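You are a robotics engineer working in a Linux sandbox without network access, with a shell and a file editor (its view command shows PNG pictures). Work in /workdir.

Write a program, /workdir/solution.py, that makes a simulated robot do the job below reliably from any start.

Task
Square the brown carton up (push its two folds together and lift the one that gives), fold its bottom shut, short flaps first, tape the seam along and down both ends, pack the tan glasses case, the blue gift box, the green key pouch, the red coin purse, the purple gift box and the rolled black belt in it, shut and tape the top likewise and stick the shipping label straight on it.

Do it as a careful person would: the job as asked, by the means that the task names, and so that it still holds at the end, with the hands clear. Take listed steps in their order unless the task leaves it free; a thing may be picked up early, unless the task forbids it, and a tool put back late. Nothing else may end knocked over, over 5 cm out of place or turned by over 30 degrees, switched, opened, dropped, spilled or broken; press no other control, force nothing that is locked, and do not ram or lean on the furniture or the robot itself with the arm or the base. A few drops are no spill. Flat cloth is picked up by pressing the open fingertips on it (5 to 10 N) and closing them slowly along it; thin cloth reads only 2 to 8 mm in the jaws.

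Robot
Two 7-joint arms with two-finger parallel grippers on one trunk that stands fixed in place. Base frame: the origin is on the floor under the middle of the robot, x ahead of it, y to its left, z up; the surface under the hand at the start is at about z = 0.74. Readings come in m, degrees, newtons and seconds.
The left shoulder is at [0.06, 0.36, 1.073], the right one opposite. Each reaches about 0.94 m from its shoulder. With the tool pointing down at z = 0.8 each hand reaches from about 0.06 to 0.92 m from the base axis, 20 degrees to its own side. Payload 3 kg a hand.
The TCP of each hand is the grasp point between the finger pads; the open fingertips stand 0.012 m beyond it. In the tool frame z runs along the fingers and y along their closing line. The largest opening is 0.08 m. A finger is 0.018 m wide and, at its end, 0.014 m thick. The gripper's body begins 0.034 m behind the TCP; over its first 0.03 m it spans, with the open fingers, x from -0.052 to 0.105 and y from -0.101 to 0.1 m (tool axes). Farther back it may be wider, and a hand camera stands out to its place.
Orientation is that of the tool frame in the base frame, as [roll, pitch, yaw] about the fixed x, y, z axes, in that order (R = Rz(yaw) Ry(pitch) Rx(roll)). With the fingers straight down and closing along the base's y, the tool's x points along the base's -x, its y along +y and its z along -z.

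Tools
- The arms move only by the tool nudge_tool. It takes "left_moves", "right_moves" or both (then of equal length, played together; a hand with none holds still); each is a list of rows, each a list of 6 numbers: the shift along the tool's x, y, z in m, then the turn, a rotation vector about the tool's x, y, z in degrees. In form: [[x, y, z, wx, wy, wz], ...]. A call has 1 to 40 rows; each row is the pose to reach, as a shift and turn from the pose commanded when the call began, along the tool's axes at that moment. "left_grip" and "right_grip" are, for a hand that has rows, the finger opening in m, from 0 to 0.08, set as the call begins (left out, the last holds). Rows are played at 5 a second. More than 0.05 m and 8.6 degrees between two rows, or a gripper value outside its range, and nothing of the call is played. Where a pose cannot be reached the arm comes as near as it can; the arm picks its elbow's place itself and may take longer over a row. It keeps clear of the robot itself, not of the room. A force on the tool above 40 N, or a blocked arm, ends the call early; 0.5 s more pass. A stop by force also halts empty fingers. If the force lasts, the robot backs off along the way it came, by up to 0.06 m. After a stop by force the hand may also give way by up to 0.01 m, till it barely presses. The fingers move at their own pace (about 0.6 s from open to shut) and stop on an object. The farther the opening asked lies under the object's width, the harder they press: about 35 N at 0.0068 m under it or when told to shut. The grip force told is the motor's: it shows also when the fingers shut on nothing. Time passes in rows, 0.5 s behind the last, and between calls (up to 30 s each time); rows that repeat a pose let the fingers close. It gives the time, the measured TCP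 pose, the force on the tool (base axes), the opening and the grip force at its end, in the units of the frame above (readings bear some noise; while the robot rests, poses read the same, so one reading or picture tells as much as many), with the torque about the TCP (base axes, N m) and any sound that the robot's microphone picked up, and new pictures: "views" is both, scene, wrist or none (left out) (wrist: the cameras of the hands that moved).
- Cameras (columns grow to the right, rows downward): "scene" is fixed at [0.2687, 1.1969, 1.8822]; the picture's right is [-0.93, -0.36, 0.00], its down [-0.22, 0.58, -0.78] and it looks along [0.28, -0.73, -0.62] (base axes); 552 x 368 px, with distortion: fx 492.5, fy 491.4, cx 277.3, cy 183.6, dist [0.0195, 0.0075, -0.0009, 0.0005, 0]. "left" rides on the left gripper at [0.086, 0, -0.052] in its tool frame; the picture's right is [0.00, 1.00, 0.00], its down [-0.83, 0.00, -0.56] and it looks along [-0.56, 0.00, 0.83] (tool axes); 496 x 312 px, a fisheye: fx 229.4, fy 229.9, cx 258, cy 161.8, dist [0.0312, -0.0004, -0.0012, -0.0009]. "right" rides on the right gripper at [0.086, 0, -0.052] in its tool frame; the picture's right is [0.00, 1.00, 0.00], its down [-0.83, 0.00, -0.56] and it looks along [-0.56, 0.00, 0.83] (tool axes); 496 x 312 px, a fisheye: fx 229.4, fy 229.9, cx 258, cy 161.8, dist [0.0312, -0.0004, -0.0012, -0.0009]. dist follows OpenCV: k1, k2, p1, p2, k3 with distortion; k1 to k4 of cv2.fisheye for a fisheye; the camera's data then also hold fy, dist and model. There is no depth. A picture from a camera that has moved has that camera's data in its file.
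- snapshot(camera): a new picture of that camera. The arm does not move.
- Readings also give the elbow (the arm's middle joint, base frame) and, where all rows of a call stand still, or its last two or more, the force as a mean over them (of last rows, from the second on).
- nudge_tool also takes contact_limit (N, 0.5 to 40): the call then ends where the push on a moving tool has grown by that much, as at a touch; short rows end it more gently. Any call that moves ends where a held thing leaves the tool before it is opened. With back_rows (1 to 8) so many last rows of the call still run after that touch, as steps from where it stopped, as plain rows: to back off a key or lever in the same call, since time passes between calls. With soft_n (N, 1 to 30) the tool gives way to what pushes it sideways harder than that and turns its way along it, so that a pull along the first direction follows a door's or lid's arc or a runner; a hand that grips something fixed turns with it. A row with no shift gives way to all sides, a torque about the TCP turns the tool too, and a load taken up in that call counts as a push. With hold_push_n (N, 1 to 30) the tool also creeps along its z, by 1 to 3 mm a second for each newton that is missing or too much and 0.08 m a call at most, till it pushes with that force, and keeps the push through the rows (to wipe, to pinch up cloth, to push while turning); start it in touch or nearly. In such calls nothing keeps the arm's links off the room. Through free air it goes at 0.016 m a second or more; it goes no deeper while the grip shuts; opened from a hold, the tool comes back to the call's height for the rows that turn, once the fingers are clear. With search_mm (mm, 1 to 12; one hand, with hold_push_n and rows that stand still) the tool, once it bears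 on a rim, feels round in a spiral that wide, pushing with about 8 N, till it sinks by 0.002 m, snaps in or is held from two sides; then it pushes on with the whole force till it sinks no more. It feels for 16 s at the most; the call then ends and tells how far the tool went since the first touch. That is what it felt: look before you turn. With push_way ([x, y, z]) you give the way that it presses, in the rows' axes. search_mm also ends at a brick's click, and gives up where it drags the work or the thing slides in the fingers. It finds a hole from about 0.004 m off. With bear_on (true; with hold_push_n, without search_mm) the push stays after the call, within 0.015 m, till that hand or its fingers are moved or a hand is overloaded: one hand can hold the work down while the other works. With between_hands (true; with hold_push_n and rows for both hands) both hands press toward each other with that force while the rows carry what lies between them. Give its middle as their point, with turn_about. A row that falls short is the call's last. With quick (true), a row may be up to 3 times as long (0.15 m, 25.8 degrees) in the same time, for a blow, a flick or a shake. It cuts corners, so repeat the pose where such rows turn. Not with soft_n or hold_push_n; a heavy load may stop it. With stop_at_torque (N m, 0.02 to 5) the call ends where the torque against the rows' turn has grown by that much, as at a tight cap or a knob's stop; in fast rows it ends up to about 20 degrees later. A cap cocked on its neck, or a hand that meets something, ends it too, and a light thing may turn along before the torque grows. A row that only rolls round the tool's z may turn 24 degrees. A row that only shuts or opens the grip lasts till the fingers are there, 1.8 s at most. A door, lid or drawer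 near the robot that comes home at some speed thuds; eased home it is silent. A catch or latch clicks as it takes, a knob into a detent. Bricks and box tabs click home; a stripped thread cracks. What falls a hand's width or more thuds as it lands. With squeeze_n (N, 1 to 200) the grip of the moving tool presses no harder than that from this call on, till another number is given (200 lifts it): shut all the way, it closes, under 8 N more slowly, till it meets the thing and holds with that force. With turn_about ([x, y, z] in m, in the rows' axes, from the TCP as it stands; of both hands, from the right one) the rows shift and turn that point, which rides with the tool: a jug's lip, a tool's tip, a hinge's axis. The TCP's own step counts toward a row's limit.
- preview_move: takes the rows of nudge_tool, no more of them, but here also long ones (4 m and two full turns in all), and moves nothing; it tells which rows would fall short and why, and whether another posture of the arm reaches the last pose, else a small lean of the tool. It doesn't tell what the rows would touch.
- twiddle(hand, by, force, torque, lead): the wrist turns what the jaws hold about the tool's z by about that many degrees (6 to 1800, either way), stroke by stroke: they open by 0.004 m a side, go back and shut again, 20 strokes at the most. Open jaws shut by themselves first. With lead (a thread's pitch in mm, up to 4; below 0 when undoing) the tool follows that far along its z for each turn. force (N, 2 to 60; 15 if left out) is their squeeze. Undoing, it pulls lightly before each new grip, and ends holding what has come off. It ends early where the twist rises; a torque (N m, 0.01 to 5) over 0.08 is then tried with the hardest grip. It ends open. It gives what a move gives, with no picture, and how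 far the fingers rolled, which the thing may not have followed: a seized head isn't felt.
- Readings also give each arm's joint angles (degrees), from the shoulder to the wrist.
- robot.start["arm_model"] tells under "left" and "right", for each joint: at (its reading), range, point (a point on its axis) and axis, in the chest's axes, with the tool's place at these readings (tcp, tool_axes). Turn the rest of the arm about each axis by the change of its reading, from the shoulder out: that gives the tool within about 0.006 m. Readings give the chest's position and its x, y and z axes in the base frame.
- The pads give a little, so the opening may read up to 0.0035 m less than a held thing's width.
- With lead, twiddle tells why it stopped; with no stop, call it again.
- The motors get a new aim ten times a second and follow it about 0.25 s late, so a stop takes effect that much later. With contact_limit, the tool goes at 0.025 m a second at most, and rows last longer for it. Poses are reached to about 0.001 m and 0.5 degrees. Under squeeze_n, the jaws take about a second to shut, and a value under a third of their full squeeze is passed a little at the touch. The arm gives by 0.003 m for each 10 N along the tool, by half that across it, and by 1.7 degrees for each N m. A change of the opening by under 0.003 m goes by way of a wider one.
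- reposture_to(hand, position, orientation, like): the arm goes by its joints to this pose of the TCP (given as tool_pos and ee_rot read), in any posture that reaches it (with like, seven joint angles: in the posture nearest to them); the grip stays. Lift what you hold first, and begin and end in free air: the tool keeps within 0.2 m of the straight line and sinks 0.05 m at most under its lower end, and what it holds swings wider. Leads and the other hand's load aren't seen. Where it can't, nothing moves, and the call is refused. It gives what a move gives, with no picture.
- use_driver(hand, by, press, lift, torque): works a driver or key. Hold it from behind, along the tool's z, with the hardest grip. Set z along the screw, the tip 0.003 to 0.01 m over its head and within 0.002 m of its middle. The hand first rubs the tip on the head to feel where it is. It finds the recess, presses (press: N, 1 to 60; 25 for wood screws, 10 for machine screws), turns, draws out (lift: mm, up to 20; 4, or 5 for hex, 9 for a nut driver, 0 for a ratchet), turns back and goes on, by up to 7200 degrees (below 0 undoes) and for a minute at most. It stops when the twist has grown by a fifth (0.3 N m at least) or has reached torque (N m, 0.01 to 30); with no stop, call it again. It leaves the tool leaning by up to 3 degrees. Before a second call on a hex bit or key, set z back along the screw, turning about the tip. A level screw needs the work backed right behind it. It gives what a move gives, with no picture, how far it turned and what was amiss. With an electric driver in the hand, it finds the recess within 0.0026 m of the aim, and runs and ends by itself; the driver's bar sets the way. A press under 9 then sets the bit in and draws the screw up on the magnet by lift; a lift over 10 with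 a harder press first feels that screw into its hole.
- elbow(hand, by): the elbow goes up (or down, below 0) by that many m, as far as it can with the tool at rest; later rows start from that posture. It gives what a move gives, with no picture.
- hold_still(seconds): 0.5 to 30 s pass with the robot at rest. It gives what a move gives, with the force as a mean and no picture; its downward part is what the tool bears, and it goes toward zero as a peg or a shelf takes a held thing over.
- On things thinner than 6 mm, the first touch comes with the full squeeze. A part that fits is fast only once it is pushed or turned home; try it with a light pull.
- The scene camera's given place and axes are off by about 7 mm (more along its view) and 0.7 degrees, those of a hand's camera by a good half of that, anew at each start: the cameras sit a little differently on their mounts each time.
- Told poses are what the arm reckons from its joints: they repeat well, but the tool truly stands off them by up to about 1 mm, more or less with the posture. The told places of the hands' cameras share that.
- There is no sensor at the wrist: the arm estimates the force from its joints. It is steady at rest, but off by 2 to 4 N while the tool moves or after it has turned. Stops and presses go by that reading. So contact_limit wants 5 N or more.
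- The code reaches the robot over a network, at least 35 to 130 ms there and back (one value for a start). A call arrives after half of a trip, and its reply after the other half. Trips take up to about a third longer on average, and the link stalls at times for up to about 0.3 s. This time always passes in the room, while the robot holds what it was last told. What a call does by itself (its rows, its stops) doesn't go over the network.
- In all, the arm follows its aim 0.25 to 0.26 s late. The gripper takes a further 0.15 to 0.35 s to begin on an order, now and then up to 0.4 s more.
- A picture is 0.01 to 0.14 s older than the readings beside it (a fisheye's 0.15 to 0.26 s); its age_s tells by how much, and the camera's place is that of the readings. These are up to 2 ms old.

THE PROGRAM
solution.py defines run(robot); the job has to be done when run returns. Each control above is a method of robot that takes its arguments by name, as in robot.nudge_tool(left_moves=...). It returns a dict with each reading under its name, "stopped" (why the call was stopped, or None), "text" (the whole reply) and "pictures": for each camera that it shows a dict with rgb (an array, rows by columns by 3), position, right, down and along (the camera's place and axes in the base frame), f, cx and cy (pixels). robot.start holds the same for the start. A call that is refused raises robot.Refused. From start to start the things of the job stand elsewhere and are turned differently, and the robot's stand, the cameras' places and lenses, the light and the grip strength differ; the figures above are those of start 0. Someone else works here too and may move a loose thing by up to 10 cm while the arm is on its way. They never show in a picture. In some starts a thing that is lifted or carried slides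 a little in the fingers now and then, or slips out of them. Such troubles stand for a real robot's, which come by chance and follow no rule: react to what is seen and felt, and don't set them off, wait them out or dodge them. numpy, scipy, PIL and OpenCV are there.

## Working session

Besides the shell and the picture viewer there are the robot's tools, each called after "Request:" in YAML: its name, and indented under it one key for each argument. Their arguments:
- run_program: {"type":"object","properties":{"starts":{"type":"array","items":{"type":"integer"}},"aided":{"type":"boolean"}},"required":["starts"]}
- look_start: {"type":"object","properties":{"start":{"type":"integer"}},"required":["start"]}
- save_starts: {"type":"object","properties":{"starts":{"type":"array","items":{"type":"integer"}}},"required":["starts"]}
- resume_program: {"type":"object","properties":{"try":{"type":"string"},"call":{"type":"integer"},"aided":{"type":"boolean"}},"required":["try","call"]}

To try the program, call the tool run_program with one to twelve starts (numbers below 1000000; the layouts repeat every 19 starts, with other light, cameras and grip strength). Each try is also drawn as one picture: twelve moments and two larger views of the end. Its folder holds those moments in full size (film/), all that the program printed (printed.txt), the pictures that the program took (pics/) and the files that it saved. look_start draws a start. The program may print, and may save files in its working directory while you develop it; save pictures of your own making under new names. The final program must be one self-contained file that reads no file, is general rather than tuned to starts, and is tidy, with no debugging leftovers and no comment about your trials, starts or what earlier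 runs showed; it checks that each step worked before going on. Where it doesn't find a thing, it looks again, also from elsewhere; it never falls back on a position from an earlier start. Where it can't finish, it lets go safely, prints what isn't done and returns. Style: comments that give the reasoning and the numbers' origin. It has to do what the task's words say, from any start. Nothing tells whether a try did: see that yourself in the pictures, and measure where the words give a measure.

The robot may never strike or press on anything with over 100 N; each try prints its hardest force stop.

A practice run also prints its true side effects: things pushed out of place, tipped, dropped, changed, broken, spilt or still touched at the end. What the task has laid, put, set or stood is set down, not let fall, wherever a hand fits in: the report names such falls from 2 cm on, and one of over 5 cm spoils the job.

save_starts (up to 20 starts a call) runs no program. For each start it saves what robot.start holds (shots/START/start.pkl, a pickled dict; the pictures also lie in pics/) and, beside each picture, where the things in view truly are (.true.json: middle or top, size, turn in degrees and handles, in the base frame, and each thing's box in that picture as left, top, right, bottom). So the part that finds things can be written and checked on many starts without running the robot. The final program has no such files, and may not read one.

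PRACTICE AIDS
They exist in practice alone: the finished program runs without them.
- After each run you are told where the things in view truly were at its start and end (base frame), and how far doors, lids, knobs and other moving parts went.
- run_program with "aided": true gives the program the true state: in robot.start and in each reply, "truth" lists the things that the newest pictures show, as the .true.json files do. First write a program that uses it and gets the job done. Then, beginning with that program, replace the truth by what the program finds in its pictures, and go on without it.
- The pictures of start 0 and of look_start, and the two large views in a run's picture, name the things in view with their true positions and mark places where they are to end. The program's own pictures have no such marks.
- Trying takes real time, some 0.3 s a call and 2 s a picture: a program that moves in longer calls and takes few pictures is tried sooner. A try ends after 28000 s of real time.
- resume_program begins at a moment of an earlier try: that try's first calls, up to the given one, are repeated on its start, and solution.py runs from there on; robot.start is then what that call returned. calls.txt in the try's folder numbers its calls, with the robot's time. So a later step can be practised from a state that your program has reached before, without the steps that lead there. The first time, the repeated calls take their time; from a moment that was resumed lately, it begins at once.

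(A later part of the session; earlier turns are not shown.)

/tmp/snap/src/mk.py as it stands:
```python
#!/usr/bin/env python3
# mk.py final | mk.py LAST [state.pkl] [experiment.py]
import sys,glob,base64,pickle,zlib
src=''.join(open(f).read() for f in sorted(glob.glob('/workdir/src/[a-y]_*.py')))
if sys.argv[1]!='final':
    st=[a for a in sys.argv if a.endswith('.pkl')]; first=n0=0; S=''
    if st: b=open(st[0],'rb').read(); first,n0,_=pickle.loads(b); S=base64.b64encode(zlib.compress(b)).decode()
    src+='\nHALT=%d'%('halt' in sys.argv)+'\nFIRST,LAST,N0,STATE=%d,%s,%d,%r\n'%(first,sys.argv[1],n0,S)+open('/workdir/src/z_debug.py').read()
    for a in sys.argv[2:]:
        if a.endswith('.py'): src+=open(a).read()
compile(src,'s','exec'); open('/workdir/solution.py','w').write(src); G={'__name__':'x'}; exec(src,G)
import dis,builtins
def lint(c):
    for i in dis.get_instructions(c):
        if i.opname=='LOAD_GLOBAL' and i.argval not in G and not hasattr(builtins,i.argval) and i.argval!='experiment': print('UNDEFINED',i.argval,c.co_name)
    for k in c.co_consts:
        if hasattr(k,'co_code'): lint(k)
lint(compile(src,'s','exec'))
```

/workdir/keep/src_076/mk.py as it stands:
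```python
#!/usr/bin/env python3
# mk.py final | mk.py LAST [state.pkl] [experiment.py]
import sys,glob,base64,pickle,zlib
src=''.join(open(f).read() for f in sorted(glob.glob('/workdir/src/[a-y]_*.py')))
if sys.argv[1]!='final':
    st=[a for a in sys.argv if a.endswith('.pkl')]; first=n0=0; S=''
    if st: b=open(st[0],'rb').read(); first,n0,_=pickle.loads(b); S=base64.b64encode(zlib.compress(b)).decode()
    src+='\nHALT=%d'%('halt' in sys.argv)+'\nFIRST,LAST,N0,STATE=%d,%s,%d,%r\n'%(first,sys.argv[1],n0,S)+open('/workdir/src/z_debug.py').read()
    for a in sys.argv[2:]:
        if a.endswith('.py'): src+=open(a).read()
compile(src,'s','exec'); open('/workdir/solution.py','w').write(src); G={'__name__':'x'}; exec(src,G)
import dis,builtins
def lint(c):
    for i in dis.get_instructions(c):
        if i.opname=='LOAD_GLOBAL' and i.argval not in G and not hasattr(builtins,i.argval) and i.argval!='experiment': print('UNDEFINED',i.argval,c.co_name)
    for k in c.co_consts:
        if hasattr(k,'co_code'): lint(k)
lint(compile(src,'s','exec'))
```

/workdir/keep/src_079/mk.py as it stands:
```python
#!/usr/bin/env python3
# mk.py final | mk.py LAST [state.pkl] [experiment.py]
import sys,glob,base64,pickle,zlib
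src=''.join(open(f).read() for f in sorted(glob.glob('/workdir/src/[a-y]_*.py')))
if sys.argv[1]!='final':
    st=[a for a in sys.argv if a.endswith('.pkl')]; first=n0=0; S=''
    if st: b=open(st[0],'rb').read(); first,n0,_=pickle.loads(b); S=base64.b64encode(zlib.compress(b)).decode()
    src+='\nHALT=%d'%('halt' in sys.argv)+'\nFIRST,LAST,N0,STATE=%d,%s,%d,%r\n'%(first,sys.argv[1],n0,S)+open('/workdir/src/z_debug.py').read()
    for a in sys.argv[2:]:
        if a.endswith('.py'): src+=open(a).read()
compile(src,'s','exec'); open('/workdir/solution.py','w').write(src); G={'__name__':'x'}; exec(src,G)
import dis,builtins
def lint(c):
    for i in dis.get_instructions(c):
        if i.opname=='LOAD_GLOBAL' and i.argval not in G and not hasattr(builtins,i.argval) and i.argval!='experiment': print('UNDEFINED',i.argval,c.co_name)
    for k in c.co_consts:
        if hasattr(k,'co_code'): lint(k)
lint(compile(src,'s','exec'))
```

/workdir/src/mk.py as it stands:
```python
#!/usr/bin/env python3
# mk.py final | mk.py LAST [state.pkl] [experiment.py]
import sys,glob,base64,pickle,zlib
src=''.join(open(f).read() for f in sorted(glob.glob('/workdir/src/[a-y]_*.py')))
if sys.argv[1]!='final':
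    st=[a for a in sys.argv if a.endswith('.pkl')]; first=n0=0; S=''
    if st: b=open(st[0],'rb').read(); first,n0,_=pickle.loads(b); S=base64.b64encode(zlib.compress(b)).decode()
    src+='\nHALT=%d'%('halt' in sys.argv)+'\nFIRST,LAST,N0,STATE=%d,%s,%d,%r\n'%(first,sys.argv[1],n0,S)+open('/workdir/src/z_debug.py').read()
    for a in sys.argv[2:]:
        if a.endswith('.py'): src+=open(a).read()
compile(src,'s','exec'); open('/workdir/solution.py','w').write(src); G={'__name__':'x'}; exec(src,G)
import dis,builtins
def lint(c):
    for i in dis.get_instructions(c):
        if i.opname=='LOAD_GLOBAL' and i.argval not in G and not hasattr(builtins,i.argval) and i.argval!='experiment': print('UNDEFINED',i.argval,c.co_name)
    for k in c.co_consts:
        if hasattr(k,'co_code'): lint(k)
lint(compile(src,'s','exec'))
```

```bash
cd /workdir && sed -n 431,850p src/h_job.py
```

```text
        self.arms.sounds = ""
        # The arm cannot fold up enough to keep the gun upright, so it leans more and more.
        self.roll((-0.05, z, -20), (-0.08, z, -35), (-0.112, z - 0.002, -50), (-0.12, z - 0.002, -55), step=0.01)
        if "rip" not in self.arms.sounds:
            raise Trouble("no tape came off the roll along the seam")
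        self.roll((-END - 0.004, z, -55), (-END - 0.012, 0.008, -60), (-ON_WALL - 0.006, -0.01, -70),
                  (-ON_WALL - 0.006, -0.023, -78), step=0.006)

    def tape_near_wall(self):
        arms, top = self.arms, self.long_creases()
        arms.sounds = ""
        depths = np.arange(-0.002, 0.02, 0.002) - ON_WALL
        touch = depths[self.press("right", [self.gun_at(x, -0.023, -78) for x in depths], -top[:3, 0], 4.5)]
        for x in touch + np.arange(0.001, 0.008, 0.002):
            self.roll((x, -0.023, -78))
            if "rip" in arms.sounds:
                break
        self.roll((x + 0.001, -TAPE_LEG, -78))
        # Standing the gun up on its roller brings the blade to the tape, at about 40 degrees.
        self.roll(*[(x, -TAPE_LEG, lean) for lean in sweep(-78, -46, 4)], step=0.02)
        for depth, lean in product((0, 0.003, 0.006), (-42, -38)):
            self.roll((x + depth, -TAPE_LEG, lean), step=0.008)
            if "snap" in arms.sounds:
                break
        self.roll((-ON_WALL - 0.05, -TAPE_LEG, lean), step=0.012)
        arms.move({"right": shift(0, -0.2, 0.05) @ top @ taping(-ON_WALL - 0.06, -0.05, -20)})
        arms.move({"left": UP @ arms.aim["left"]})
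        if "rip" not in arms.sounds or "snap" not in arms.sounds:
            raise Trouble("the tape was not heard to take on the near wall and to be cut")

    def change_hold(self):
        """The left hand leaves the seam to the gun and holds the carton from the side."""
        top = self.long_creases()
        self.arms.move({"left": [shift(z=0.04) @ top @ HOLD_ASTRIDE, top @ shift(0, 0.17, 0.06) @ HOLD_ASTRIDE,
                                 top @ shift(-0.03, 0.08, 0.05) @ HOLD_ASIDE, top @ shift(z=0.02) @ HOLD_ASIDE]})
        self.arms.land({"left": top @ HOLD_ASIDE})

    def seal(self):
        """One strip: up the far wall, along the seam toward the robot, and down the near wall."""
        if self.strip_cut:      # the gun has slipped on its way back
            self.fetch_gun()
        else:
            self.bring_to_station()
            self.park("right")
            self.travel({"left": shift(z=0.11) @ self.long_creases() @ HOLD_ASTRIDE}, grip=0.08)
            self.arms.land({"left": self.long_creases() @ HOLD_ASTRIDE})
            self.fetch_gun()
            if self.is_raised(GUN):     # it has fallen on an item, and the grip is only exact from the table
                self.put_back()
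                self.fetch_gun()
            self.raise_gun()
            self.tape_far_wall()
            self.tape_seam()
            self.tape_near_wall()
            self.strip_cut = True
        self.put_back()
        self.strip_cut, self.gun_home = False, None
        for where, contrast in self.tape_contrasts().items():
            if contrast < 0.08:
                raise Trouble(f"no tape is seen on the {where}")

    def tape_contrasts(self):
        """By how much the strip's log red/blue exceeds that of the card beside it; tape gives 0.5, in shade 0.2."""
        self.watch_carton()
        top = self.long_creases()
        hand = "left" if top[1, 3] > 0.025 else "right"     # the one that is nearer to the far wall
        self.park(OTHER[hand])
        self.travel({hand: top @ level(END, 0, -130 * SIDE[hand], 0) @ pose((-0.05, 0, 0.05), rot(Y, 15) @ DOWN)})
        far, = self.look(hand)
        self.travel({hand: top @ pose((-END - 0.05, 0, 0.1), DOWN)})
        near, = self.look(hand)
        self.park(hand)

        def contrast(view, start, end):
            middle, *sides = (np.mean(view.tones_along(top @ shift(y=y), start, end) @ (1, -1, 0))
                              for y in (0, -0.05, 0.05))
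            return middle - np.mean(sides)

        return {"far wall": contrast(far, (END, 0, -0.015), (END, 0, -0.035)),
                "seam's far half": contrast(near, (0.02, 0, BOARD / 2), (0.1, 0, BOARD / 2)),
                "seam's near half": contrast(near, (-0.02, 0, BOARD / 2), (-0.11, 0, BOARD / 2)),
                "near wall": contrast(near, (-END, 0, -0.015), (-END, 0, -0.035))}

    # ---- turning it over and opening the top

    def turn_over(self):
        """Clamp the long walls and roll the carton end over end."""
        self.watch_carton()
        start = self.places[CARTON] @ shift(z=ON_FLAPS)
        goal = level(0.665, self.station[1, 3], -5)
        high, end = shift(z=0.07) @ start, goal @ shift(z=ON_BOTTOM + 0.001)

        def below(hand, room):      # fingers pointing a little up, so that the camera clears the flaps
            return clamping(hand, FLANK + room, -0.01, -180, -12)

        def rolling(hand):
            reach = FLANK - 0.004
            return ([high @ clamping(hand, reach, 0.01 * cos(roll), roll) for roll in sweep(-180, 0, 6)]
                    + [between(high, shift(z=0.08) @ end, share) @ clamping(hand, reach, 0.01, 0, 30 * share)
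                       for share in np.linspace(0.2, 1, 5)]
                    + [shift(z=0.008) @ end @ clamping_low(hand, -0.004)])

        self.park(*HANDS)
        self.travel({hand: start @ below(hand, 0.03) for hand in HANDS}, grip=0.07)
        self.clamp(both(start, below, [-0.004]))
        self.arms.move({hand: rolling(hand) for hand in HANDS}, step=0.02)
        self.arms.move(both(end, clamping_low, [-0.004]), step=0.004)
        self.arms.move(both(end, clamping_low, [0.022]), step=0.01)
        self.middle = ON_BOTTOM
        self.expect(goal, 0, 0)

    def spread(self, creases, tool, opening):
        self.travel({hand: UP @ creases @ tool(hand, -9) for hand in HANDS}, grip=opening)
        self.arms.move(both(creases, tool, sweep(-9, 70, 10)))
        self.arms.move(both(creases, tool, sweep(70, 10, 10)))
        self.arms.move({hand: UP @ self.arms.aim[hand] for hand in HANDS})

    def spread_long_flaps(self):
        """Upright flaps would be in the wrist's way when the hand reaches down to the floor."""
        self.park(*HANDS)
        self.watch_carton()
        self.spread(self.long_creases(), spreading_long, 0.08)
        self.expect(self.places[CARTON], 0, SPREAD)

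    def turn_for_packing(self):
        def near_short_flap(_):
            return pose((BOARD / 2 - END, 0, ON_BOTTOM + SHORT_CREASE + FLAP - 0.013), rot(Z, -90) @ DOWN)

        self.turn_carton("left", near_short_flap, 0, packing_place(self.station))

    def spread_short_flaps(self):
        self.watch_carton()
        self.spread(self.short_creases(), spreading_short, 0.06)
        self.expect(self.places[CARTON], SPREAD, SPREAD)

    # ---- packing

    def floor(self):
        return self.places[CARTON] @ level(0, 0, 90, FLOOR)

    def pack(self, name):
        item, (y, level_, push_to) = ITEMS[name], PACKING[name]
        if name not in self.places:     # it is inside already
            return

        def hold_now():
            return packing_hold(name, self.places[name], self.obstacles(name))

        for _ in range(4):
            if not self.free_item(name, self.obstacles()[-1:], hold_now):
                self.survey([other for other in PACKING if other in self.places])
                raise Trouble(f"the fingers cannot get at the {name}")
            hold = hold_now()
            if self.approach(name, hold):
                break
        else:
            raise Trouble(f"the {name} is not seen clearly")
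        hand, way = hold.hand, np.sign(push_to)
        self.pick(name, hold)
        load = self.load
        self.travel({hand: self.floor() @ inside(0, 0.26)}, load.corners)
        if self.locate(CARTON, self.look(hand)) is None:
            raise Trouble("the carton is not seen under the hand")
        # The gripper is nearly as long as the carton; tilting it takes the fingers farther toward an end.
        # The stack's first item comes down on the roomy side too, so that no finger lands on a neighbour.
        floor, side = self.floor(), way or int(level_ < 0)

        def over(y, tilt, room):
            height = level_ + room + item.grip_height * cos(tilt) + item.width / 2 * abs(sin(tilt))
            return floor @ inside(y, height, tilt)

        way_down = [inside(0, 0.23), inside(0, 0.14), inside(0.022 * side, 0.11, 12 * side)]
        self.arms.move({hand: [floor @ tool for tool in way_down] + [over(0.022 * side, 12 * side, 0.02)]}, step=0.03)
        self.put_down(hand, [over(0.022 * side, 12 * side, 0.006), over(y, 12 * way, 0.006), over(y, 12 * way, 0)],
                      item.width + 0.007)
        del self.places[name]
        self.arms.move({hand: floor @ inside(y, max(level_, 0) + item.height + 0.028, 12 * way)})
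        if way:
            self.push_along(hand, floor, item, way, abs(push_to))
        self.leave_carton(hand)
        if self.spot_inside(name, hand) is None:
            self.lost = load
            raise Trouble(f"the {name} is not seen in the carton")

    def leave_carton(self, hand):
        way_up = [shift(z=0.04) @ self.arms.aim[hand]] + [self.floor() @ inside(0, height) for height in (0.15, 0.26)]
        self.arms.move({hand: way_up}, rest=2)
        self.arms.settle(hand)

    def spot_inside(self, name, hand):
        """From above the carton: where along the seam an item shows, or None."""
        item, (view,) = ITEMS[name], self.look(hand)
        grid = np.stack(np.meshgrid(sweep(-WIDTH / 2, WIDTH / 2, 0.003), sweep(-LENGTH / 2, LENGTH / 2, 0.003),
                                    [PACKING[name].level + item.height]), -1)[:, :, 0]
        own = cv2.blur(sample(view.mask(item.shape.colours[:1]), view.project(apply(self.floor(), grid))), (5, 5)) > 0.6
        # Its main colour covers half of its top or more; the other items' rims make up less than a tenth.
        seen = own.mean() * LENGTH * WIDTH > 0.2 * item.length * item.width
        return np.median(grid[own][:, 1]) if seen else None

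    def push_along(self, hand, floor, item, way, distance):
        """Shut fingers go down beside the item; as they open, the back of one pushes it toward the end."""
        height, behind = item.height, -way * max(0.026, item.width / 2)
        over = [floor @ inside(0, height + 0.028), floor @ inside(behind, height + 0.028, -15 * way)]
        self.arms.move({hand: over}, grip=0)
        self.arms.move({hand: floor @ inside(behind, height + 0.002, -15 * way)}, contact_limit=8)
        upright = floor @ inside(-way * FINGER_THICKNESS, height - 0.002)
        self.arms.move({hand: upright}, step=0.005, turn=3)
        opening = min(0.08, 2 * distance)
        end = floor @ inside(way * (distance - FINGER_THICKNESS - opening / 2), height - 0.002)
        self.arms.move({hand: [upright] * 3 + [end]}, step=0.005, grip=opening)

    # ---- labelling

    def label_site(self):
        """As the leaflet on the table shows it: lengthwise, in the middle of one long flap."""
        return self.long_creases() @ shift(0, -FLANK / 2, BOARD / 2)

    def peel_label(self):
        self.watch_carton()
        self.park("right")
        self.visit(LABEL, {"left": pose((-0.03, 0, 0.24), rot(Y, -10) @ rot(Z, -90) @ DOWN)}, grip=0.08)
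        label, (tool, opening) = self.places[LABEL] @ shift(z=FEEDER_HEIGHT), pinching_tab(0)
        self.arms.move({"left": [label @ shift(-0.02, 0, z) @ tool for z in (0.06, -0.003)]}, grip=opening)
        self.arms.move({"left": label @ shift(z=-0.002) @ tool}, step=0.005, rest=2)
        for tool, opening in map(pinching_tab, (20, 38, TAB_PITCH)):
            self.arms.move({"left": label @ tool}, step=0.003, grip=opening, rest=4, squeeze_n=15)
        self.arms.move({"left": label @ shift(-0.024, 0, 0.018) @ tool}, step=0.002)
        self.arms.move({"left": label @ shift(-0.03, 0, 0.11) @ tool}, step=0.02, rest=2)
        far_end = np.linspace((0.05, 0.01, 0), (0.05, 0.03, 0), 20)
        if self.look("left")[0].share(["white"], apply(label, far_end)) > 0.5:
            raise Trouble("the label stayed on its feeder")

    def lay_label(self):
        arms = self.arms
        if arms.opening("left") > 0.01:     # they were opened after a trouble; the label hangs on by its glue
            arms.grip("left", 0, squeeze=15)
        for x, z in ((0, 0.2), (-0.06, 0.26), (0.06, 0.24)):
            watching = self.label_site() @ pose((x, -0.19, z), rot(Z, 90) @ DOWN)
            self.travel({"left": self.label_site() @ laying_label(65, 0.09), "right": watching}, LABEL_LOAD)
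            if self.locate(CARTON, self.look(*HANDS)) is not None:
                break
        else:
            raise Trouble("the carton is not seen under the label")
        site = self.label_site()
        arms.move({"left": [site @ laying_label(65, room) for room in (0.04, 0.01)]})
        arms.move({"left": [site @ laying_label(angle, 0.001) for angle in sweep(65, 0, 5)]}, step=0.008)
        # The glue holds on the lower finger too, so the right hand keeps the label down while it is drawn off.
        way_in = [site @ shift(0.03, -0.03) @ holding_label(0.06), site @ holding_label(0.008)]
        arms.move({"right": way_in}, grip=0.01)
        self.press("right", [site @ holding_label(-depth) for depth in np.arange(0, 0.01, 0.0015)], Z, 7)
        arms.grip("left", 0.012)
        arms.move({"left": arms.aim["left"] @ shift(z=-0.03)}, step=0.004)
        arms.move({"right": way_in[::-1] + [watching]})

    def press_label(self):
        """Press each third on, near its sides and in its middle; 6 mm beyond the touch give about 12 N."""
        site = self.label_site()
        self.park("left")
        self.travel({"right": site @ at((TAB, 0, 0.05), DOWN)})
        for opening, x in product((0.04, 0.004), (TAB, 0, -TAB)):
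            above, pressed = (site @ at((x, 0, z), DOWN) for z in (0.01, -0.006))
            self.arms.move({"right": above}, grip=opening, rest=4)
            self.arms.move({"right": [pressed] * 5 + [above]}, step=0.002)
            self.arms.settle("right")
        self.check_label()

    def check_label(self):
        self.watch_carton()
        expected = self.label_site() @ shift(z=-FEEDER_HEIGHT)
        (seen,), (support,) = fit(self.look(*HANDS), [(LABEL_SHAPE, expected)], (12, 5, 2))
        if support < FOUND or apart(seen, expected)[1] > 5:
            raise Trouble("the label is not seen lying straight on the carton")

    # ---- after a trouble

    def withdraw(self, trouble):
        """Get the hands out of the work, and empty."""
        arms = self.arms
        if not self.load:
            arms.retrace()
        elif isinstance(trouble, Slipped):
            if self.load.name == GUN:
                self.gun_home = self.load.taken_at
            self.lost, self.load, arms.trail = self.lost or self.load, None, []
        else:
            if self.load.name == GUN and arms.aim["right"][2, 2] > -0.3:
                # The raised gun comes off the card, then leaves to the right and stands up about its roller.
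                off = shift(z=0.008) @ arms.aim["right"] @ shift(0.012, 0.02)
                aside = at(apply(off, ROLLER) + (-0.03, -0.2, 0), taping(0, 0, -10)[:3, :3], ROLLER)
                with suppress(Trouble):
                    arms.move({"right": [off, aside]}, step=0.012)
            self.put_back()
        self.park(*HANDS)

    def is_raised(self, name):
        return self.places[name][2, 3] > TABLE + 0.004

    def look_for_fallen(self, name):
        """Note where a thing is, on whichever face and on whatever it has landed; gives its attitude."""
        attitudes = ATTITUDES.get(name, [name])
        for attitude in attitudes:
            self.places.pop(attitude, None)
        for views in self.overview():
            found = []
            for raised, attitude in product((0, 0.015, 0.045, 0.075), attitudes):
                support, place = self.find(attitude, views, None, raised)
                found.append((support - 0.1 * bool(raised), attitude, place))   # free to tilt, any shape fits better
            support, attitude, place = max(found, key=lambda option: option[0])
            if support > CLEAR:
                break
        if support < FOUND:
            raise Trouble(f"the {name} is not seen on the table")
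        for other in PACKING.keys() & self.places.keys():       # it may have knocked them aside
            self.locate(other, views)
        self.places[attitude] = place
        if not self.is_raised(attitude):
            self.places[attitude] = flattened(place)
        return attitude

    def lay_flat(self, name):
        """Get an item that has slipped from the fingers to lie flat on the table again."""
        for _ in range(5):
            attitude = self.look_for_fallen(name)
            place, obstacles = self.places[attitude], self.obstacles(attitude)
            if self.is_raised(attitude):
                plan = plan_shift(attitude, place, obstacles, obstacles[-1:], self.bare, [attitude])
            elif attitude != name:
                plan = plan_toppling(attitude, place, obstacles)
            else:
                return
            if plan is None:
                raise Trouble(f"the fingers cannot get at the {attitude}")
            self.shift_item(attitude, *plan)
        raise Trouble(f"the {name} does not lie flat")

    def fish_out(self, load):
        """If a load has fallen into the carton, take it back to the table, so that it can be set down properly.

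        Gives False if it stays inside.
        """
        name, hand, floor = load.name, load.hand, self.floor()
        self.travel({hand: floor @ inside(0, 0.26)}, grip=0.08)
        for _ in range(3):
            y = self.spot_inside(name, hand)
            if y is None:
                return True
            # The gripper can go 15 mm off the middle. A finger that lands on the item draws it along as it shuts.
            way_down = [floor @ inside(np.clip(y, -0.015, 0.015), height)
                        for height in (0.13, PACKING[name].level + ITEMS[name].grip_height)]
            self.arms.move({hand: way_down[0]}, step=0.03, grip=0.08)
            self.arms.move({hand: way_down[1]}, contact_limit=7)
            if self.arms.grip(hand, 0, squeeze=25) > 0.018:
                self.load = load
            self.leave_carton(hand)
            if self.load:
                self.put_back()
                return True
        return False

    def take_stock(self):
        """Find what has left the fingers, and see where the trouble has left the carton."""
        if self.lost and self.lost.name == GUN:
            self.look_for_fallen(GUN)
        elif self.lost and self.short == SPREAD and not self.fish_out(self.lost):
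            print(f"The {self.lost.name} stays where it has fallen into the carton: the fingers cannot get at it.")
            self.places.pop(self.lost.name, None)
        elif self.lost:
            self.lay_flat(self.lost.name)
        self.lost = None
        if self.walls is None:
            self.see_walls()
        if CARTON in self.places:
            self.watch_carton()

    # ---- the whole

    def steps(self):
        return [("look over the table", self.look_around),
                ("make room round the carton", self.make_room),
                ("square the carton up", self.square_up),
                ("stand it bottom up", self.stand_up),
                ("fold the short bottom flaps", partial(self.fold_short_flaps, 156, 20)),
                ("turn the bottom's seam to the robot", self.turn_for_taping),
                ("fold the long bottom flaps", self.fold_long_flaps),
                ("tape the bottom", self.seal),
                ("turn the carton over", self.turn_over),
                ("spread the long top flaps", self.spread_long_flaps),
                ("turn the carton for packing", self.turn_for_packing),
                ("spread the short top flaps", self.spread_short_flaps),
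                *[(f"pack the {name}", partial(self.pack, name)) for name in PACKING],
                ("fold the short top flaps", partial(self.fold_short_flaps, 149, 120)),
                ("turn the top's seam to the robot", self.turn_for_taping),
                ("fold the long top flaps", self.fold_long_flaps),
                ("tape the top", self.seal),
                ("peel the label off its feeder", self.peel_label),
                ("lay the label on the top", self.lay_label),
                ("press the label on", self.press_label),
                ("take the hands away", partial(self.park, *HANDS))]

    def do(self):
        steps, troubles, setbacks = self.steps(), [], (Trouble, self.arms.robot.Refused)
        while steps and len(troubles) < TRIES:
            text, step = steps[0]
            try:
                if troubles:
                    self.withdraw(troubles[-1])
                    self.take_stock()
                step()
                steps, troubles = steps[1:], []
            except setbacks as trouble:
                print(f"Trying to {text}: {trouble}.")
                troubles.append(trouble)
        if troubles:
            with suppress(*setbacks):
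                self.withdraw(troubles[-1])
        print("Not done: " + "; ".join(text for text, _ in steps) if steps else "Done.")


def run(robot):
    Job(robot).do()
```

```bash
cd /workdir && src/mk.py 25 dev/x3.py
```

```text
(no output)
```

Request:
run_program:
  starts: [0,2,17,16]
  aided: true

```text
start 0: the program ran to its end; ended at 311 s after 114 calls; force stops 0; side effects: none; picture: runs/081_start0/film.png
truly, at the start (base frame, m): brown carton middle [0.708, -0.007, 0.742], turned -105.0 degrees; tan glasses case middle [0.753, 0.232, 0.756], turned 85.0 degrees; brown carton inside top [0.665, 0.004, 0.828], turned -105.0 degrees; blue gift box middle [0.856, -0.623, 0.751], turned 150.0 degrees; green key pouch middle [0.818, -0.505, 0.751], turned -62.0 degrees; red coin purse middle [0.904, -0.104, 0.752], turned -137.0 degrees; purple gift box middle [0.62, -0.58, 0.754], turned 58.0 degrees; rolled black belt middle [0.667, 0.213, 0.755], turned -47.0 degrees; shipping label middle [0.876, 0.267, 0.815], turned -102.0 degrees; brown carton right bottom flap middle [0.568, -0.182, 0.745], turned to -0.0 degrees (shut 90.0, open 0.0); brown carton back wall middle [0.664, -0.171, 0.752], turned to 178.0 degrees (shut 90.0, open 0.0); red tape gun middle [0.784, -0.36, 0.769], turned -8.0 degrees; brown carton back bottom flap middle [0.573, -0.147, 0.752], turned to 0.0 degrees (shut 90.0, open 0.0); brown carton back top flap middle [0.755, -0.195, 0.752], turned to 0.0 degrees (shut 90.0, open 0.0); brown carton left bottom flap middle [0.63, 0.05, 0.749], turned to 0.0 degrees (shut 90.0, open 0.0); brown carton front bottom flap middle [0.617, 0.017, 0.742], turned to 0.0 degrees (shut 90.0, open 0.0)
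truly, at the end (base frame, m): brown carton middle [0.708, -0.007, 0.742], turned -105.0 degrees; tan glasses case middle [0.753, 0.232, 0.756], turned 85.0 degrees; brown carton inside top [0.665, 0.004, 0.828], turned -105.0 degrees; blue gift box middle [0.831, -0.62, 0.751], turned 159.0 degrees; green key pouch middle [0.818, -0.505, 0.751], turned -62.0 degrees; red coin purse middle [0.72, -0.457, 0.752], turned -90.0 degrees; purple gift box middle [0.62, -0.58, 0.754], turned 58.0 degrees; rolled black belt middle [0.665, 0.216, 0.755], turned -46.0 degrees; shipping label middle [0.876, 0.267, 0.815], turned -102.0 degrees; brown carton right bottom flap middle [0.568, -0.182, 0.745], turned to -0.0 degrees (shut 90.0, open 0.0); red tape gun middle [0.784, -0.36, 0.769], turned -8.0 degrees; brown carton back bottom flap middle [0.573, -0.147, 0.752], turned to 0.0 degrees (shut 90.0, open 0.0); brown carton back wall middle [0.664, -0.171, 0.752], turned to 178.0 degrees (shut 90.0, open 0.0); brown carton back top flap middle [0.755, -0.195, 0.752], turned to 0.0 degrees (shut 90.0, open 0.0)
truly, parts that move: brown carton right bottom flap turns from 90 (shut) to 0 (open) degrees: -0 at the start, -0 to -0 on the way, -0 at the end; brown carton back wall turns from 90 (shut) to 0 (open) degrees: 178 at the start, 178 to 178 on the way, 178 at the end; brown carton back bottom flap turns from 90 (shut) to 0 (open) degrees: 0 at the start, 0 to 0 on the way, 0 at the end; brown carton back top flap turns from 90 (shut) to 0 (open) degrees: 0 at the start, 0 to 0 on the way, 0 at the end; brown carton left bottom flap turns from 90 (shut) to 0 (open) degrees: 0 at the start, 0 to 0 on the way, 0 at the end; brown carton front bottom flap turns from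 90 (shut) to 0 (open) degrees: 0 at the start, 0 to 0 on the way, 0 at the end; brown carton left wall turns from 90 (shut) to 0 (open) degrees: 2 at the start, 2 to 2 on the way, 2 at the end; brown carton left top flap turns from 90 (shut) to 0 (open) degrees: 0 at the start, 0 to 0 on the way, 0 at the end

start 2: the program ran to its end; ended at 275 s after 116 calls; force stops 0; side effects: none; picture: runs/081_start2/film.png
truly, at the start (base frame, m): brown carton middle [0.738, 0.035, 0.742], turned -90.0 degrees; tan glasses case middle [0.737, 0.368, 0.756], turned 106.0 degrees; brown carton inside top [0.693, 0.035, 0.828], turned -90.0 degrees; blue gift box middle [0.707, -0.547, 0.751], turned -17.0 degrees; green key pouch middle [0.595, -0.501, 0.751], turned 97.0 degrees; red coin purse middle [0.735, 0.24, 0.752], turned -167.0 degrees; purple gift box middle [0.88, -0.517, 0.754], turned 151.0 degrees; rolled black belt middle [0.64, 0.277, 0.755], turned 103.0 degrees; shipping label middle [0.848, 0.3, 0.815], turned -90.0 degrees; brown carton right bottom flap middle [0.648, -0.17, 0.745], turned to -0.0 degrees (shut 90.0, open 0.0); brown carton back bottom flap middle [0.644, -0.135, 0.752], turned to 0.0 degrees (shut 90.0, open 0.0); brown carton left bottom flap middle [0.648, 0.07, 0.749], turned to 0.0 degrees (shut 90.0, open 0.0); brown carton back wall middle [0.738, -0.135, 0.752], turned to 178.0 degrees (shut 90.0, open 0.0); brown carton front bottom flap middle [0.644, 0.035, 0.742], turned to 0.0 degrees (shut 90.0, open 0.0); red tape gun middle [0.752, -0.35, 0.769], turned 0.0 degrees; brown carton left wall middle [0.738, 0.07, 0.749], turned to 2.0 degrees (shut 90.0, open 0.0)
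truly, at the end (base frame, m): brown carton middle [0.738, 0.035, 0.742], turned -90.0 degrees; tan glasses case middle [0.737, 0.368, 0.756], turned 106.0 degrees; brown carton inside top [0.693, 0.035, 0.828], turned -90.0 degrees; blue gift box middle [0.707, -0.547, 0.751], turned -17.0 degrees; green key pouch middle [0.595, -0.501, 0.751], turned 97.0 degrees; red coin purse middle [0.878, 0.494, 0.752], turned 11.0 degrees; purple gift box middle [0.865, -0.545, 0.754], turned 151.0 degrees; rolled black belt middle [0.64, 0.277, 0.755], turned 103.0 degrees; shipping label middle [0.848, 0.3, 0.815], turned -90.0 degrees; red tape gun middle [0.752, -0.35, 0.769], turned 0.0 degrees; brown carton back bottom flap middle [0.644, -0.135, 0.752], turned to 0.0 degrees (shut 90.0, open 0.0); label feeder middle [0.874, 0.3, 0.777], turned -90.0 degrees; brown carton back wall middle [0.738, -0.135, 0.752], turned to 178.0 degrees (shut 90.0, open 0.0)
truly, parts that move: brown carton right bottom flap turns from 90 (shut) to 0 (open) degrees: -0 at the start, -0 to -0 on the way, -0 at the end; brown carton back bottom flap turns from 90 (shut) to 0 (open) degrees: 0 at the start, 0 to 0 on the way, 0 at the end; brown carton left bottom flap turns from 90 (shut) to 0 (open) degrees: 0 at the start, 0 to 0 on the way, 0 at the end; brown carton back wall turns from 90 (shut) to 0 (open) degrees: 178 at the start, 178 to 178 on the way, 178 at the end; brown carton front bottom flap turns from 90 (shut) to 0 (open) degrees: 0 at the start, 0 to 0 on the way, 0 at the end; brown carton left wall turns from 90 (shut) to 0 (open) degrees: 2 at the start, 2 to 2 on the way, 2 at the end; brown carton back top flap turns from 90 (shut) to 0 (open) degrees: 0 at the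 start, 0 to 0 on the way, 0 at the end; brown carton left top flap turns from 90 (shut) to 0 (open) degrees: 0 at the start, 0 to 0 on the way, 0 at the end

start 17: the program ran to its end; ended at 296 s after 136 calls; force stops 0; side effects: none; picture: runs/081_start17/film.png
truly, at the start (base frame, m): brown carton middle [0.707, 0.202, 0.742], turned -95.0 degrees; tan glasses case middle [0.674, 0.571, 0.756], turned -76.0 degrees; brown carton inside top [0.662, 0.206, 0.828], turned -95.0 degrees; blue gift box middle [0.893, -0.335, 0.751], turned 131.0 degrees; green key pouch middle [0.629, -0.357, 0.751], turned 39.0 degrees; red coin purse middle [0.938, 0.274, 0.752], turned -107.0 degrees; purple gift box middle [0.747, -0.323, 0.754], turned -83.0 degrees; rolled black belt middle [0.69, 0.435, 0.755], turned -145.0 degrees; shipping label middle [0.857, 0.453, 0.815], turned -75.0 degrees; brown carton back bottom flap middle [0.599, 0.041, 0.752], turned to 0.0 degrees (shut 90.0, open 0.0); brown carton back wall middle [0.692, 0.033, 0.752], turned to 178.0 degrees (shut 90.0, open 0.0); brown carton left bottom flap middle [0.62, 0.245, 0.749], turned to 0.0 degrees (shut 90.0, open 0.0); brown carton front bottom flap middle [0.613, 0.21, 0.742], turned to 0.0 degrees (shut 90.0, open 0.0); brown carton back top flap middle [0.786, 0.024, 0.752], turned to 0.0 degrees (shut 90.0, open 0.0); red tape gun middle [0.797, -0.169, 0.769], turned -4.0 degrees; brown carton left wall middle [0.71, 0.237, 0.749], turned to 2.0 degrees (shut 90.0, open 0.0)
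truly, at the end (base frame, m): brown carton middle [0.707, 0.202, 0.742], turned -95.0 degrees; tan glasses case middle [0.674, 0.57, 0.756], turned -76.0 degrees; brown carton inside top [0.662, 0.206, 0.828], turned -95.0 degrees; blue gift box middle [0.893, -0.335, 0.751], turned 131.0 degrees; green key pouch middle [0.629, -0.357, 0.751], turned 39.0 degrees; red coin purse middle [0.938, 0.274, 0.752], turned -107.0 degrees; purple gift box middle [0.841, -0.448, 0.754], turned -90.0 degrees; rolled black belt middle [0.843, 0.638, 0.755], turned 94.0 degrees; shipping label middle [0.857, 0.453, 0.815], turned -75.0 degrees; brown carton left bottom flap middle [0.62, 0.245, 0.749], turned to 0.0 degrees (shut 90.0, open 0.0); brown carton front bottom flap middle [0.613, 0.21, 0.742], turned to 0.0 degrees (shut 90.0, open 0.0); brown carton left wall middle [0.71, 0.237, 0.749], turned to 2.0 degrees (shut 90.0, open 0.0); brown carton left top flap middle [0.799, 0.229, 0.749], turned to 0.0 degrees (shut 90.0, open 0.0)
truly, parts that move: brown carton back bottom flap turns from 90 (shut) to 0 (open) degrees: 0 at the start, 0 to 0 on the way, 0 at the end; brown carton back wall turns from 90 (shut) to 0 (open) degrees: 178 at the start, 178 to 178 on the way, 178 at the end; brown carton left bottom flap turns from 90 (shut) to 0 (open) degrees: 0 at the start, 0 to 0 on the way, 0 at the end; brown carton front bottom flap turns from 90 (shut) to 0 (open) degrees: 0 at the start, 0 to 0 on the way, 0 at the end; brown carton back top flap turns from 90 (shut) to 0 (open) degrees: 0 at the start, 0 to 0 on the way, 0 at the end; brown carton left wall turns from 90 (shut) to 0 (open) degrees: 2 at the start, 2 to 2 on the way, 2 at the end; brown carton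 front top flap turns from 90 (shut) to 0 (open) degrees: 0 at the start, 0 to 0 on the way, 0 at the end; brown carton right bottom flap turns from 90 (shut) to 0 (open) degrees: -0 at the start, -0 to -0 on the way, -0 at the end

start 16: the program ran to its end; ended at 190 s after 75 calls; force stops 0; side effects: none; picture: runs/081_start16/film.png
truly, at the start (base frame, m): brown carton middle [0.669, 0.104, 0.742], turned -92.0 degrees; tan glasses case middle [0.71, 0.363, 0.756], turned -109.0 degrees; brown carton inside top [0.624, 0.106, 0.828], turned -92.0 degrees; blue gift box middle [0.634, -0.452, 0.751], turned 81.0 degrees; green key pouch middle [0.746, -0.416, 0.751], turned -7.0 degrees; red coin purse middle [0.595, 0.32, 0.752], turned -87.0 degrees; purple gift box middle [0.917, -0.451, 0.754], turned -139.0 degrees; rolled black belt middle [0.601, 0.54, 0.755], turned -67.0 degrees; shipping label middle [0.83, 0.424, 0.815], turned -101.0 degrees; brown carton back bottom flap middle [0.57, -0.063, 0.752], turned to 0.0 degrees (shut 90.0, open 0.0); brown carton right bottom flap middle [0.573, -0.098, 0.745], turned to -0.0 degrees (shut 90.0, open 0.0); brown carton left bottom flap middle [0.58, 0.142, 0.749], turned to 0.0 degrees (shut 90.0, open 0.0); brown carton back wall middle [0.664, -0.065, 0.752], turned to 178.0 degrees (shut 90.0, open 0.0); brown carton right wall middle [0.663, -0.101, 0.745], turned to 2.0 degrees (shut 90.0, open 0.0); brown carton left wall middle [0.67, 0.139, 0.749], turned to 2.0 degrees (shut 90.0, open 0.0); brown carton front bottom flap middle [0.575, 0.107, 0.742], turned to 0.0 degrees (shut 90.0, open 0.0)
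truly, at the end (base frame, m): tan glasses case middle [0.71, 0.363, 0.756], turned -109.0 degrees; brown carton inside top [0.624, 0.106, 0.828], turned -92.0 degrees; blue gift box middle [0.634, -0.452, 0.751], turned 81.0 degrees; green key pouch middle [0.746, -0.416, 0.751], turned -7.0 degrees; red coin purse middle [0.595, 0.32, 0.752], turned -87.0 degrees; purple gift box middle [0.917, -0.451, 0.754], turned -139.0 degrees; rolled black belt middle [0.843, 0.558, 0.755], turned 146.0 degrees; shipping label middle [0.83, 0.424, 0.815], turned -101.0 degrees; brown carton left bottom flap middle [0.58, 0.142, 0.749], turned to 0.0 degrees (shut 90.0, open 0.0); red tape gun middle [0.777, -0.269, 0.769], turned 7.0 degrees; brown carton left wall middle [0.67, 0.139, 0.749], turned to 2.0 degrees (shut 90.0, open 0.0); label feeder middle [0.855, 0.419, 0.777], turned -101.0 degrees; brown carton front bottom flap middle [0.575, 0.107, 0.742], turned to 0.0 degrees (shut 90.0, open 0.0); brown carton right bottom flap middle [0.573, -0.098, 0.745], turned to -0.0 degrees (shut 90.0, open 0.0); brown carton right wall middle [0.663, -0.101, 0.745], turned to 2.0 degrees (shut 90.0, open 0.0)
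truly, parts that move: brown carton back bottom flap turns from 90 (shut) to 0 (open) degrees: 0 at the start, 0 to 0 on the way, 0 at the end; brown carton right bottom flap turns from 90 (shut) to 0 (open) degrees: -0 at the start, -0 to -0 on the way, -0 at the end; brown carton left bottom flap turns from 90 (shut) to 0 (open) degrees: 0 at the start, 0 to 0 on the way, 0 at the end; brown carton back wall turns from 90 (shut) to 0 (open) degrees: 178 at the start, 178 to 178 on the way, 178 at the end; brown carton right wall turns from 90 (shut) to 0 (open) degrees: 2 at the start, 2 to 2 on the way, 2 at the end; brown carton left wall turns from 90 (shut) to 0 (open) degrees: 2 at the start, 2 to 2 on the way, 2 at the end; brown carton front bottom flap turns from 90 (shut) to 0 (open) degrees: 0 at the start, 0 to 0 on the way, 0 at the end; brown carton back top flap turns from 90 (shut) to 0 (open) degrees: 0 at the start, 0 to 0 on the way, 0 at the end
```

```bash
cd /workdir && for s in 0 2 17 16; do echo "== $s"; grep -hE '^(NOFAR|OUT|AT|BACK|TROUBLE|EXC|SHIFT|LOC)|STOP|SHORT' runs/081_start$s/log.txt | cut -c1-170; done
```

```text
== 0
SHIFT red coin purse right slide 931 -176 740
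LOC red (905 -107 42.8) err(1 -3 -0) off 4 f1.00
LOC red (932 -175 42.8) err(2 -3 -0) off 2 f1.00
OUT red coin purse 0.929
SHIFT red coin purse right slide 969 -168 740
LOC red (934 -174 43.9) err(4 -2 1) off 4 f1.00
LOC red (934 -174 43.8) err(4 -2 1) off 36 f0.08 s0.93 f0.93
AT 0.893
SHIFT red coin purse right slide 891 -216 740
LOC red (931 -176 43.7) err(1 -4 1) off 3 f1.00
LOC red (882 -214 42.8) err(1 -3 -0) off 10 f1.00
SHIFT red coin purse right slide 868 -200 740
LOC red (883 -214 43.2) err(2 -3 0) off 2 f1.00
SHIFT red coin purse right slide 873 -197 740
LOC red (882 -215 43.2) err(1 -4 0) off 2 f1.00
LOC red (872 -197 43.0) err(0 -3 -0) off 1 f1.00
SHIFT red coin purse right carry 720 -457 740
LOC red (872 -193 42.7) err(-0 1 -0) off 4 f1.00
LOC red (718 -458 89.9) err(-2 -1 -0) off 2 f0.90
BACK True 0.665
NOFAR purple gift box
SHIFT rolled black belt left carry 837 425 740
LOC rolled (663 213 -46.7) err(-4 0 0) off 3 f0.95
 c87 t235 |L 664 212 835 F0,-1,-1 w38  STOP stopped in row 3 (left hand): the held thing left the tool; the commanded pose is now the measured one
TROUBLE the load slipped out of the fingers
SHIFT blue gift box right slide 915 -608 740
LOC blue (857 -626 -29.7) err(1 -3 0) off 4 f0.99
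OUT blue gift box 0.924
SHIFT blue gift box right slide 948 -618 740
LOC blue (911 -603 -23.0) err(3 -3 -0) off 13 f1.00
AT 0.885
SHIFT blue gift box right slide 834 -624 740
LOC blue (908 -604 -23.1) err(-0 -4 -0) off 3 f1.00
BACK True 0.818
NOFAR green key pouch
== 2
SHIFT red coin purse left carry 831 479 740
LOC red (734 241 13.4) err(-1 1 0) off 2 f1.00
 c19 t57 |L 831 479 760 F0,-1,3 w49  STOP stopped in row 2 (left hand): the force on the tool changed by as much as was asked; the commanded pose now lies on the row's li
LOC red (830 478 -172.0) err(-1 -1 -0) off 1 f0.87
SHIFT red coin purse left slide 940 496 740
LOC red (830 478 -172.3) err(-1 -1 -0) off 0 f1.00
LOC red (899 488 8.9) err(-1 -2 -0) off 220 f0.31 s0.93 f1.00
OUT red coin purse 0.929
SHIFT red coin purse left slide 978 502 740
LOC red (899 488 9.4) err(-1 -2 0) off 1 f0.99
LOC red (970 506 8.8) err(-1 -1 1) off 9 f1.00
AT 0.922
SHIFT red coin purse left slide 918 476 740
LOC red (970 506 8.2) err(-1 -1 0) off 1 f1.00
LOC red (951 492 10.1) err(-1 -2 0) off 39 f0.22 s0.92 f1.00
SHIFT red coin purse left slide 881 492 740
LOC red (951 492 9.4) err(-1 -2 -1) off 1 f0.99
LOC red (876 493 10.1) err(-2 -1 -1) off 5 f0.99
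BACK True 0.827
SHIFT purple gift box right slide 926 -566 740
LOC purple (881 -518 -29.2) err(1 -1 -0) off 1 f0.98
LOC purple (922 -563 -29.4) err(1 -0 -0) off 5 f0.95
OUT purple gift box 0.926
SHIFT purple gift box right slide 961 -574 740
LOC purple (922 -563 -29.0) err(1 -0 -0) off 1 f0.99
LOC purple (929 -565 -29.0) err(1 -1 0) off 34 f0.40 s0.98 f0.99
AT 0.893
SHIFT purple gift box right slide 871 -549 740
LOC purple (928 -565 -29.1) err(0 -1 -0) off 1 f0.95
LOC purple (865 -546 -29.3) err(-0 -1 -0) off 7 f0.97
BACK True 0.826
NOFAR rolled black belt
NOFAR blue gift box
NOFAR green key pouch
== 17
NOFAR red coin purse
SHIFT purple gift box right carry 835 -444 740
LOC purple (747 -323 -82.6) err(0 0 0) off 1 f1.00
LOC purple (836 -443 -77.7) err(1 1 0) off 1 f1.00
SHIFT purple gift box right slide 945 -456 740
LOC purple (836 -443 -78.1) err(1 1 -0) off 1 f0.92
LOC purple (914 -452 -83.7) err(-1 -0 0) off 36 f0.11 s0.88 f0.94
OUT purple gift box 0.927
SHIFT purple gift box right slide 981 -460 740
LOC purple (915 -452 -84.0) err(0 0 -0) off 1 f0.96
LOC purple (973 -466 -83.6) err(1 0 -1) off 11 f0.98
AT 0.919
SHIFT purple gift box right slide 943 -462 740
LOC purple (973 -466 -83.7) err(1 0 -1) off 0 f0.91
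LOC purple (929 -469 -84.1) err(0 0 -0) off 15 f1.00
SHIFT purple gift box right carry 840 -449 740
LOC purple (928 -469 -84.3) err(-1 0 -0) off 1 f0.98
LOC purple (841 -447 -89.6) err(-0 1 0) off 2 f0.97
BACK True 0.786
SHIFT rolled black belt left carry 803 598 740
LOC rolled (689 436 -12.2) err(-1 1 -0) off 1 f0.99
LOC rolled (805 598 -129.0) err(2 2 -0) off 2 f0.92
SHIFT rolled black belt left slide 907 632 740
LOC rolled (804 596 -129.0) err(1 -0 -0) off 2 f0.99
LOC rolled (901 632 -129.0) err(1 0 -0) off 7 f1.00
OUT rolled black belt 0.930
SHIFT rolled black belt left slide 946 644 740
LOC rolled (903 633 -129.0) err(3 1 -0) off 3 f0.94
LOC rolled (895 628 -129.0) err(3 1 -0) off 54 f0.00 s0.99 f0.96
AT 0.876
SHIFT rolled black belt left slide 846 641 740
LOC rolled (893 630 -129.0) err(1 3 -0) off 2 f1.00
LOC rolled (844 641 -129.0) err(1 3 -0) off 3 f0.98
BACK True 0.832
NOFAR blue gift box
NOFAR green key pouch
== 16
NOFAR red coin purse
NOFAR purple gift box
SHIFT rolled black belt left carry 813 563 740
LOC rolled (600 540 13.3) err(-1 0 0) off 1 f0.95
LOC rolled (814 564 -148.8) err(2 2 0) off 1 f0.98
SHIFT rolled black belt left slide 919 592 740
LOC rolled (812 563 -148.8) err(0 1 0) off 2 f1.00
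LOC rolled (916 590 -148.8) err(-0 0 0) off 4 f1.00
OUT rolled black belt 0.924
SHIFT rolled black belt left slide 952 601 740
LOC rolled (918 590 -148.8) err(2 0 0) off 2 f0.99
LOC rolled (937 604 -148.8) err(0 1 0) off 15 f0.98
AT 0.910
SHIFT rolled black belt left slide 857 604 740
LOC rolled (937 604 -148.8) err(-0 1 0) off 0 f1.00
LOC rolled (935 608 -148.8) err(0 1 0) off 78 f0.00 s0.92 f1.00
SHIFT rolled black belt left slide 840 553 740
LOC rolled (935 608 -148.8) err(0 1 0) off 0 f1.00
LOC rolled (843 559 -148.8) err(-0 1 0) off 6 f1.00
BACK True 0.807
NOFAR blue gift box
NOFAR green key pouch
```

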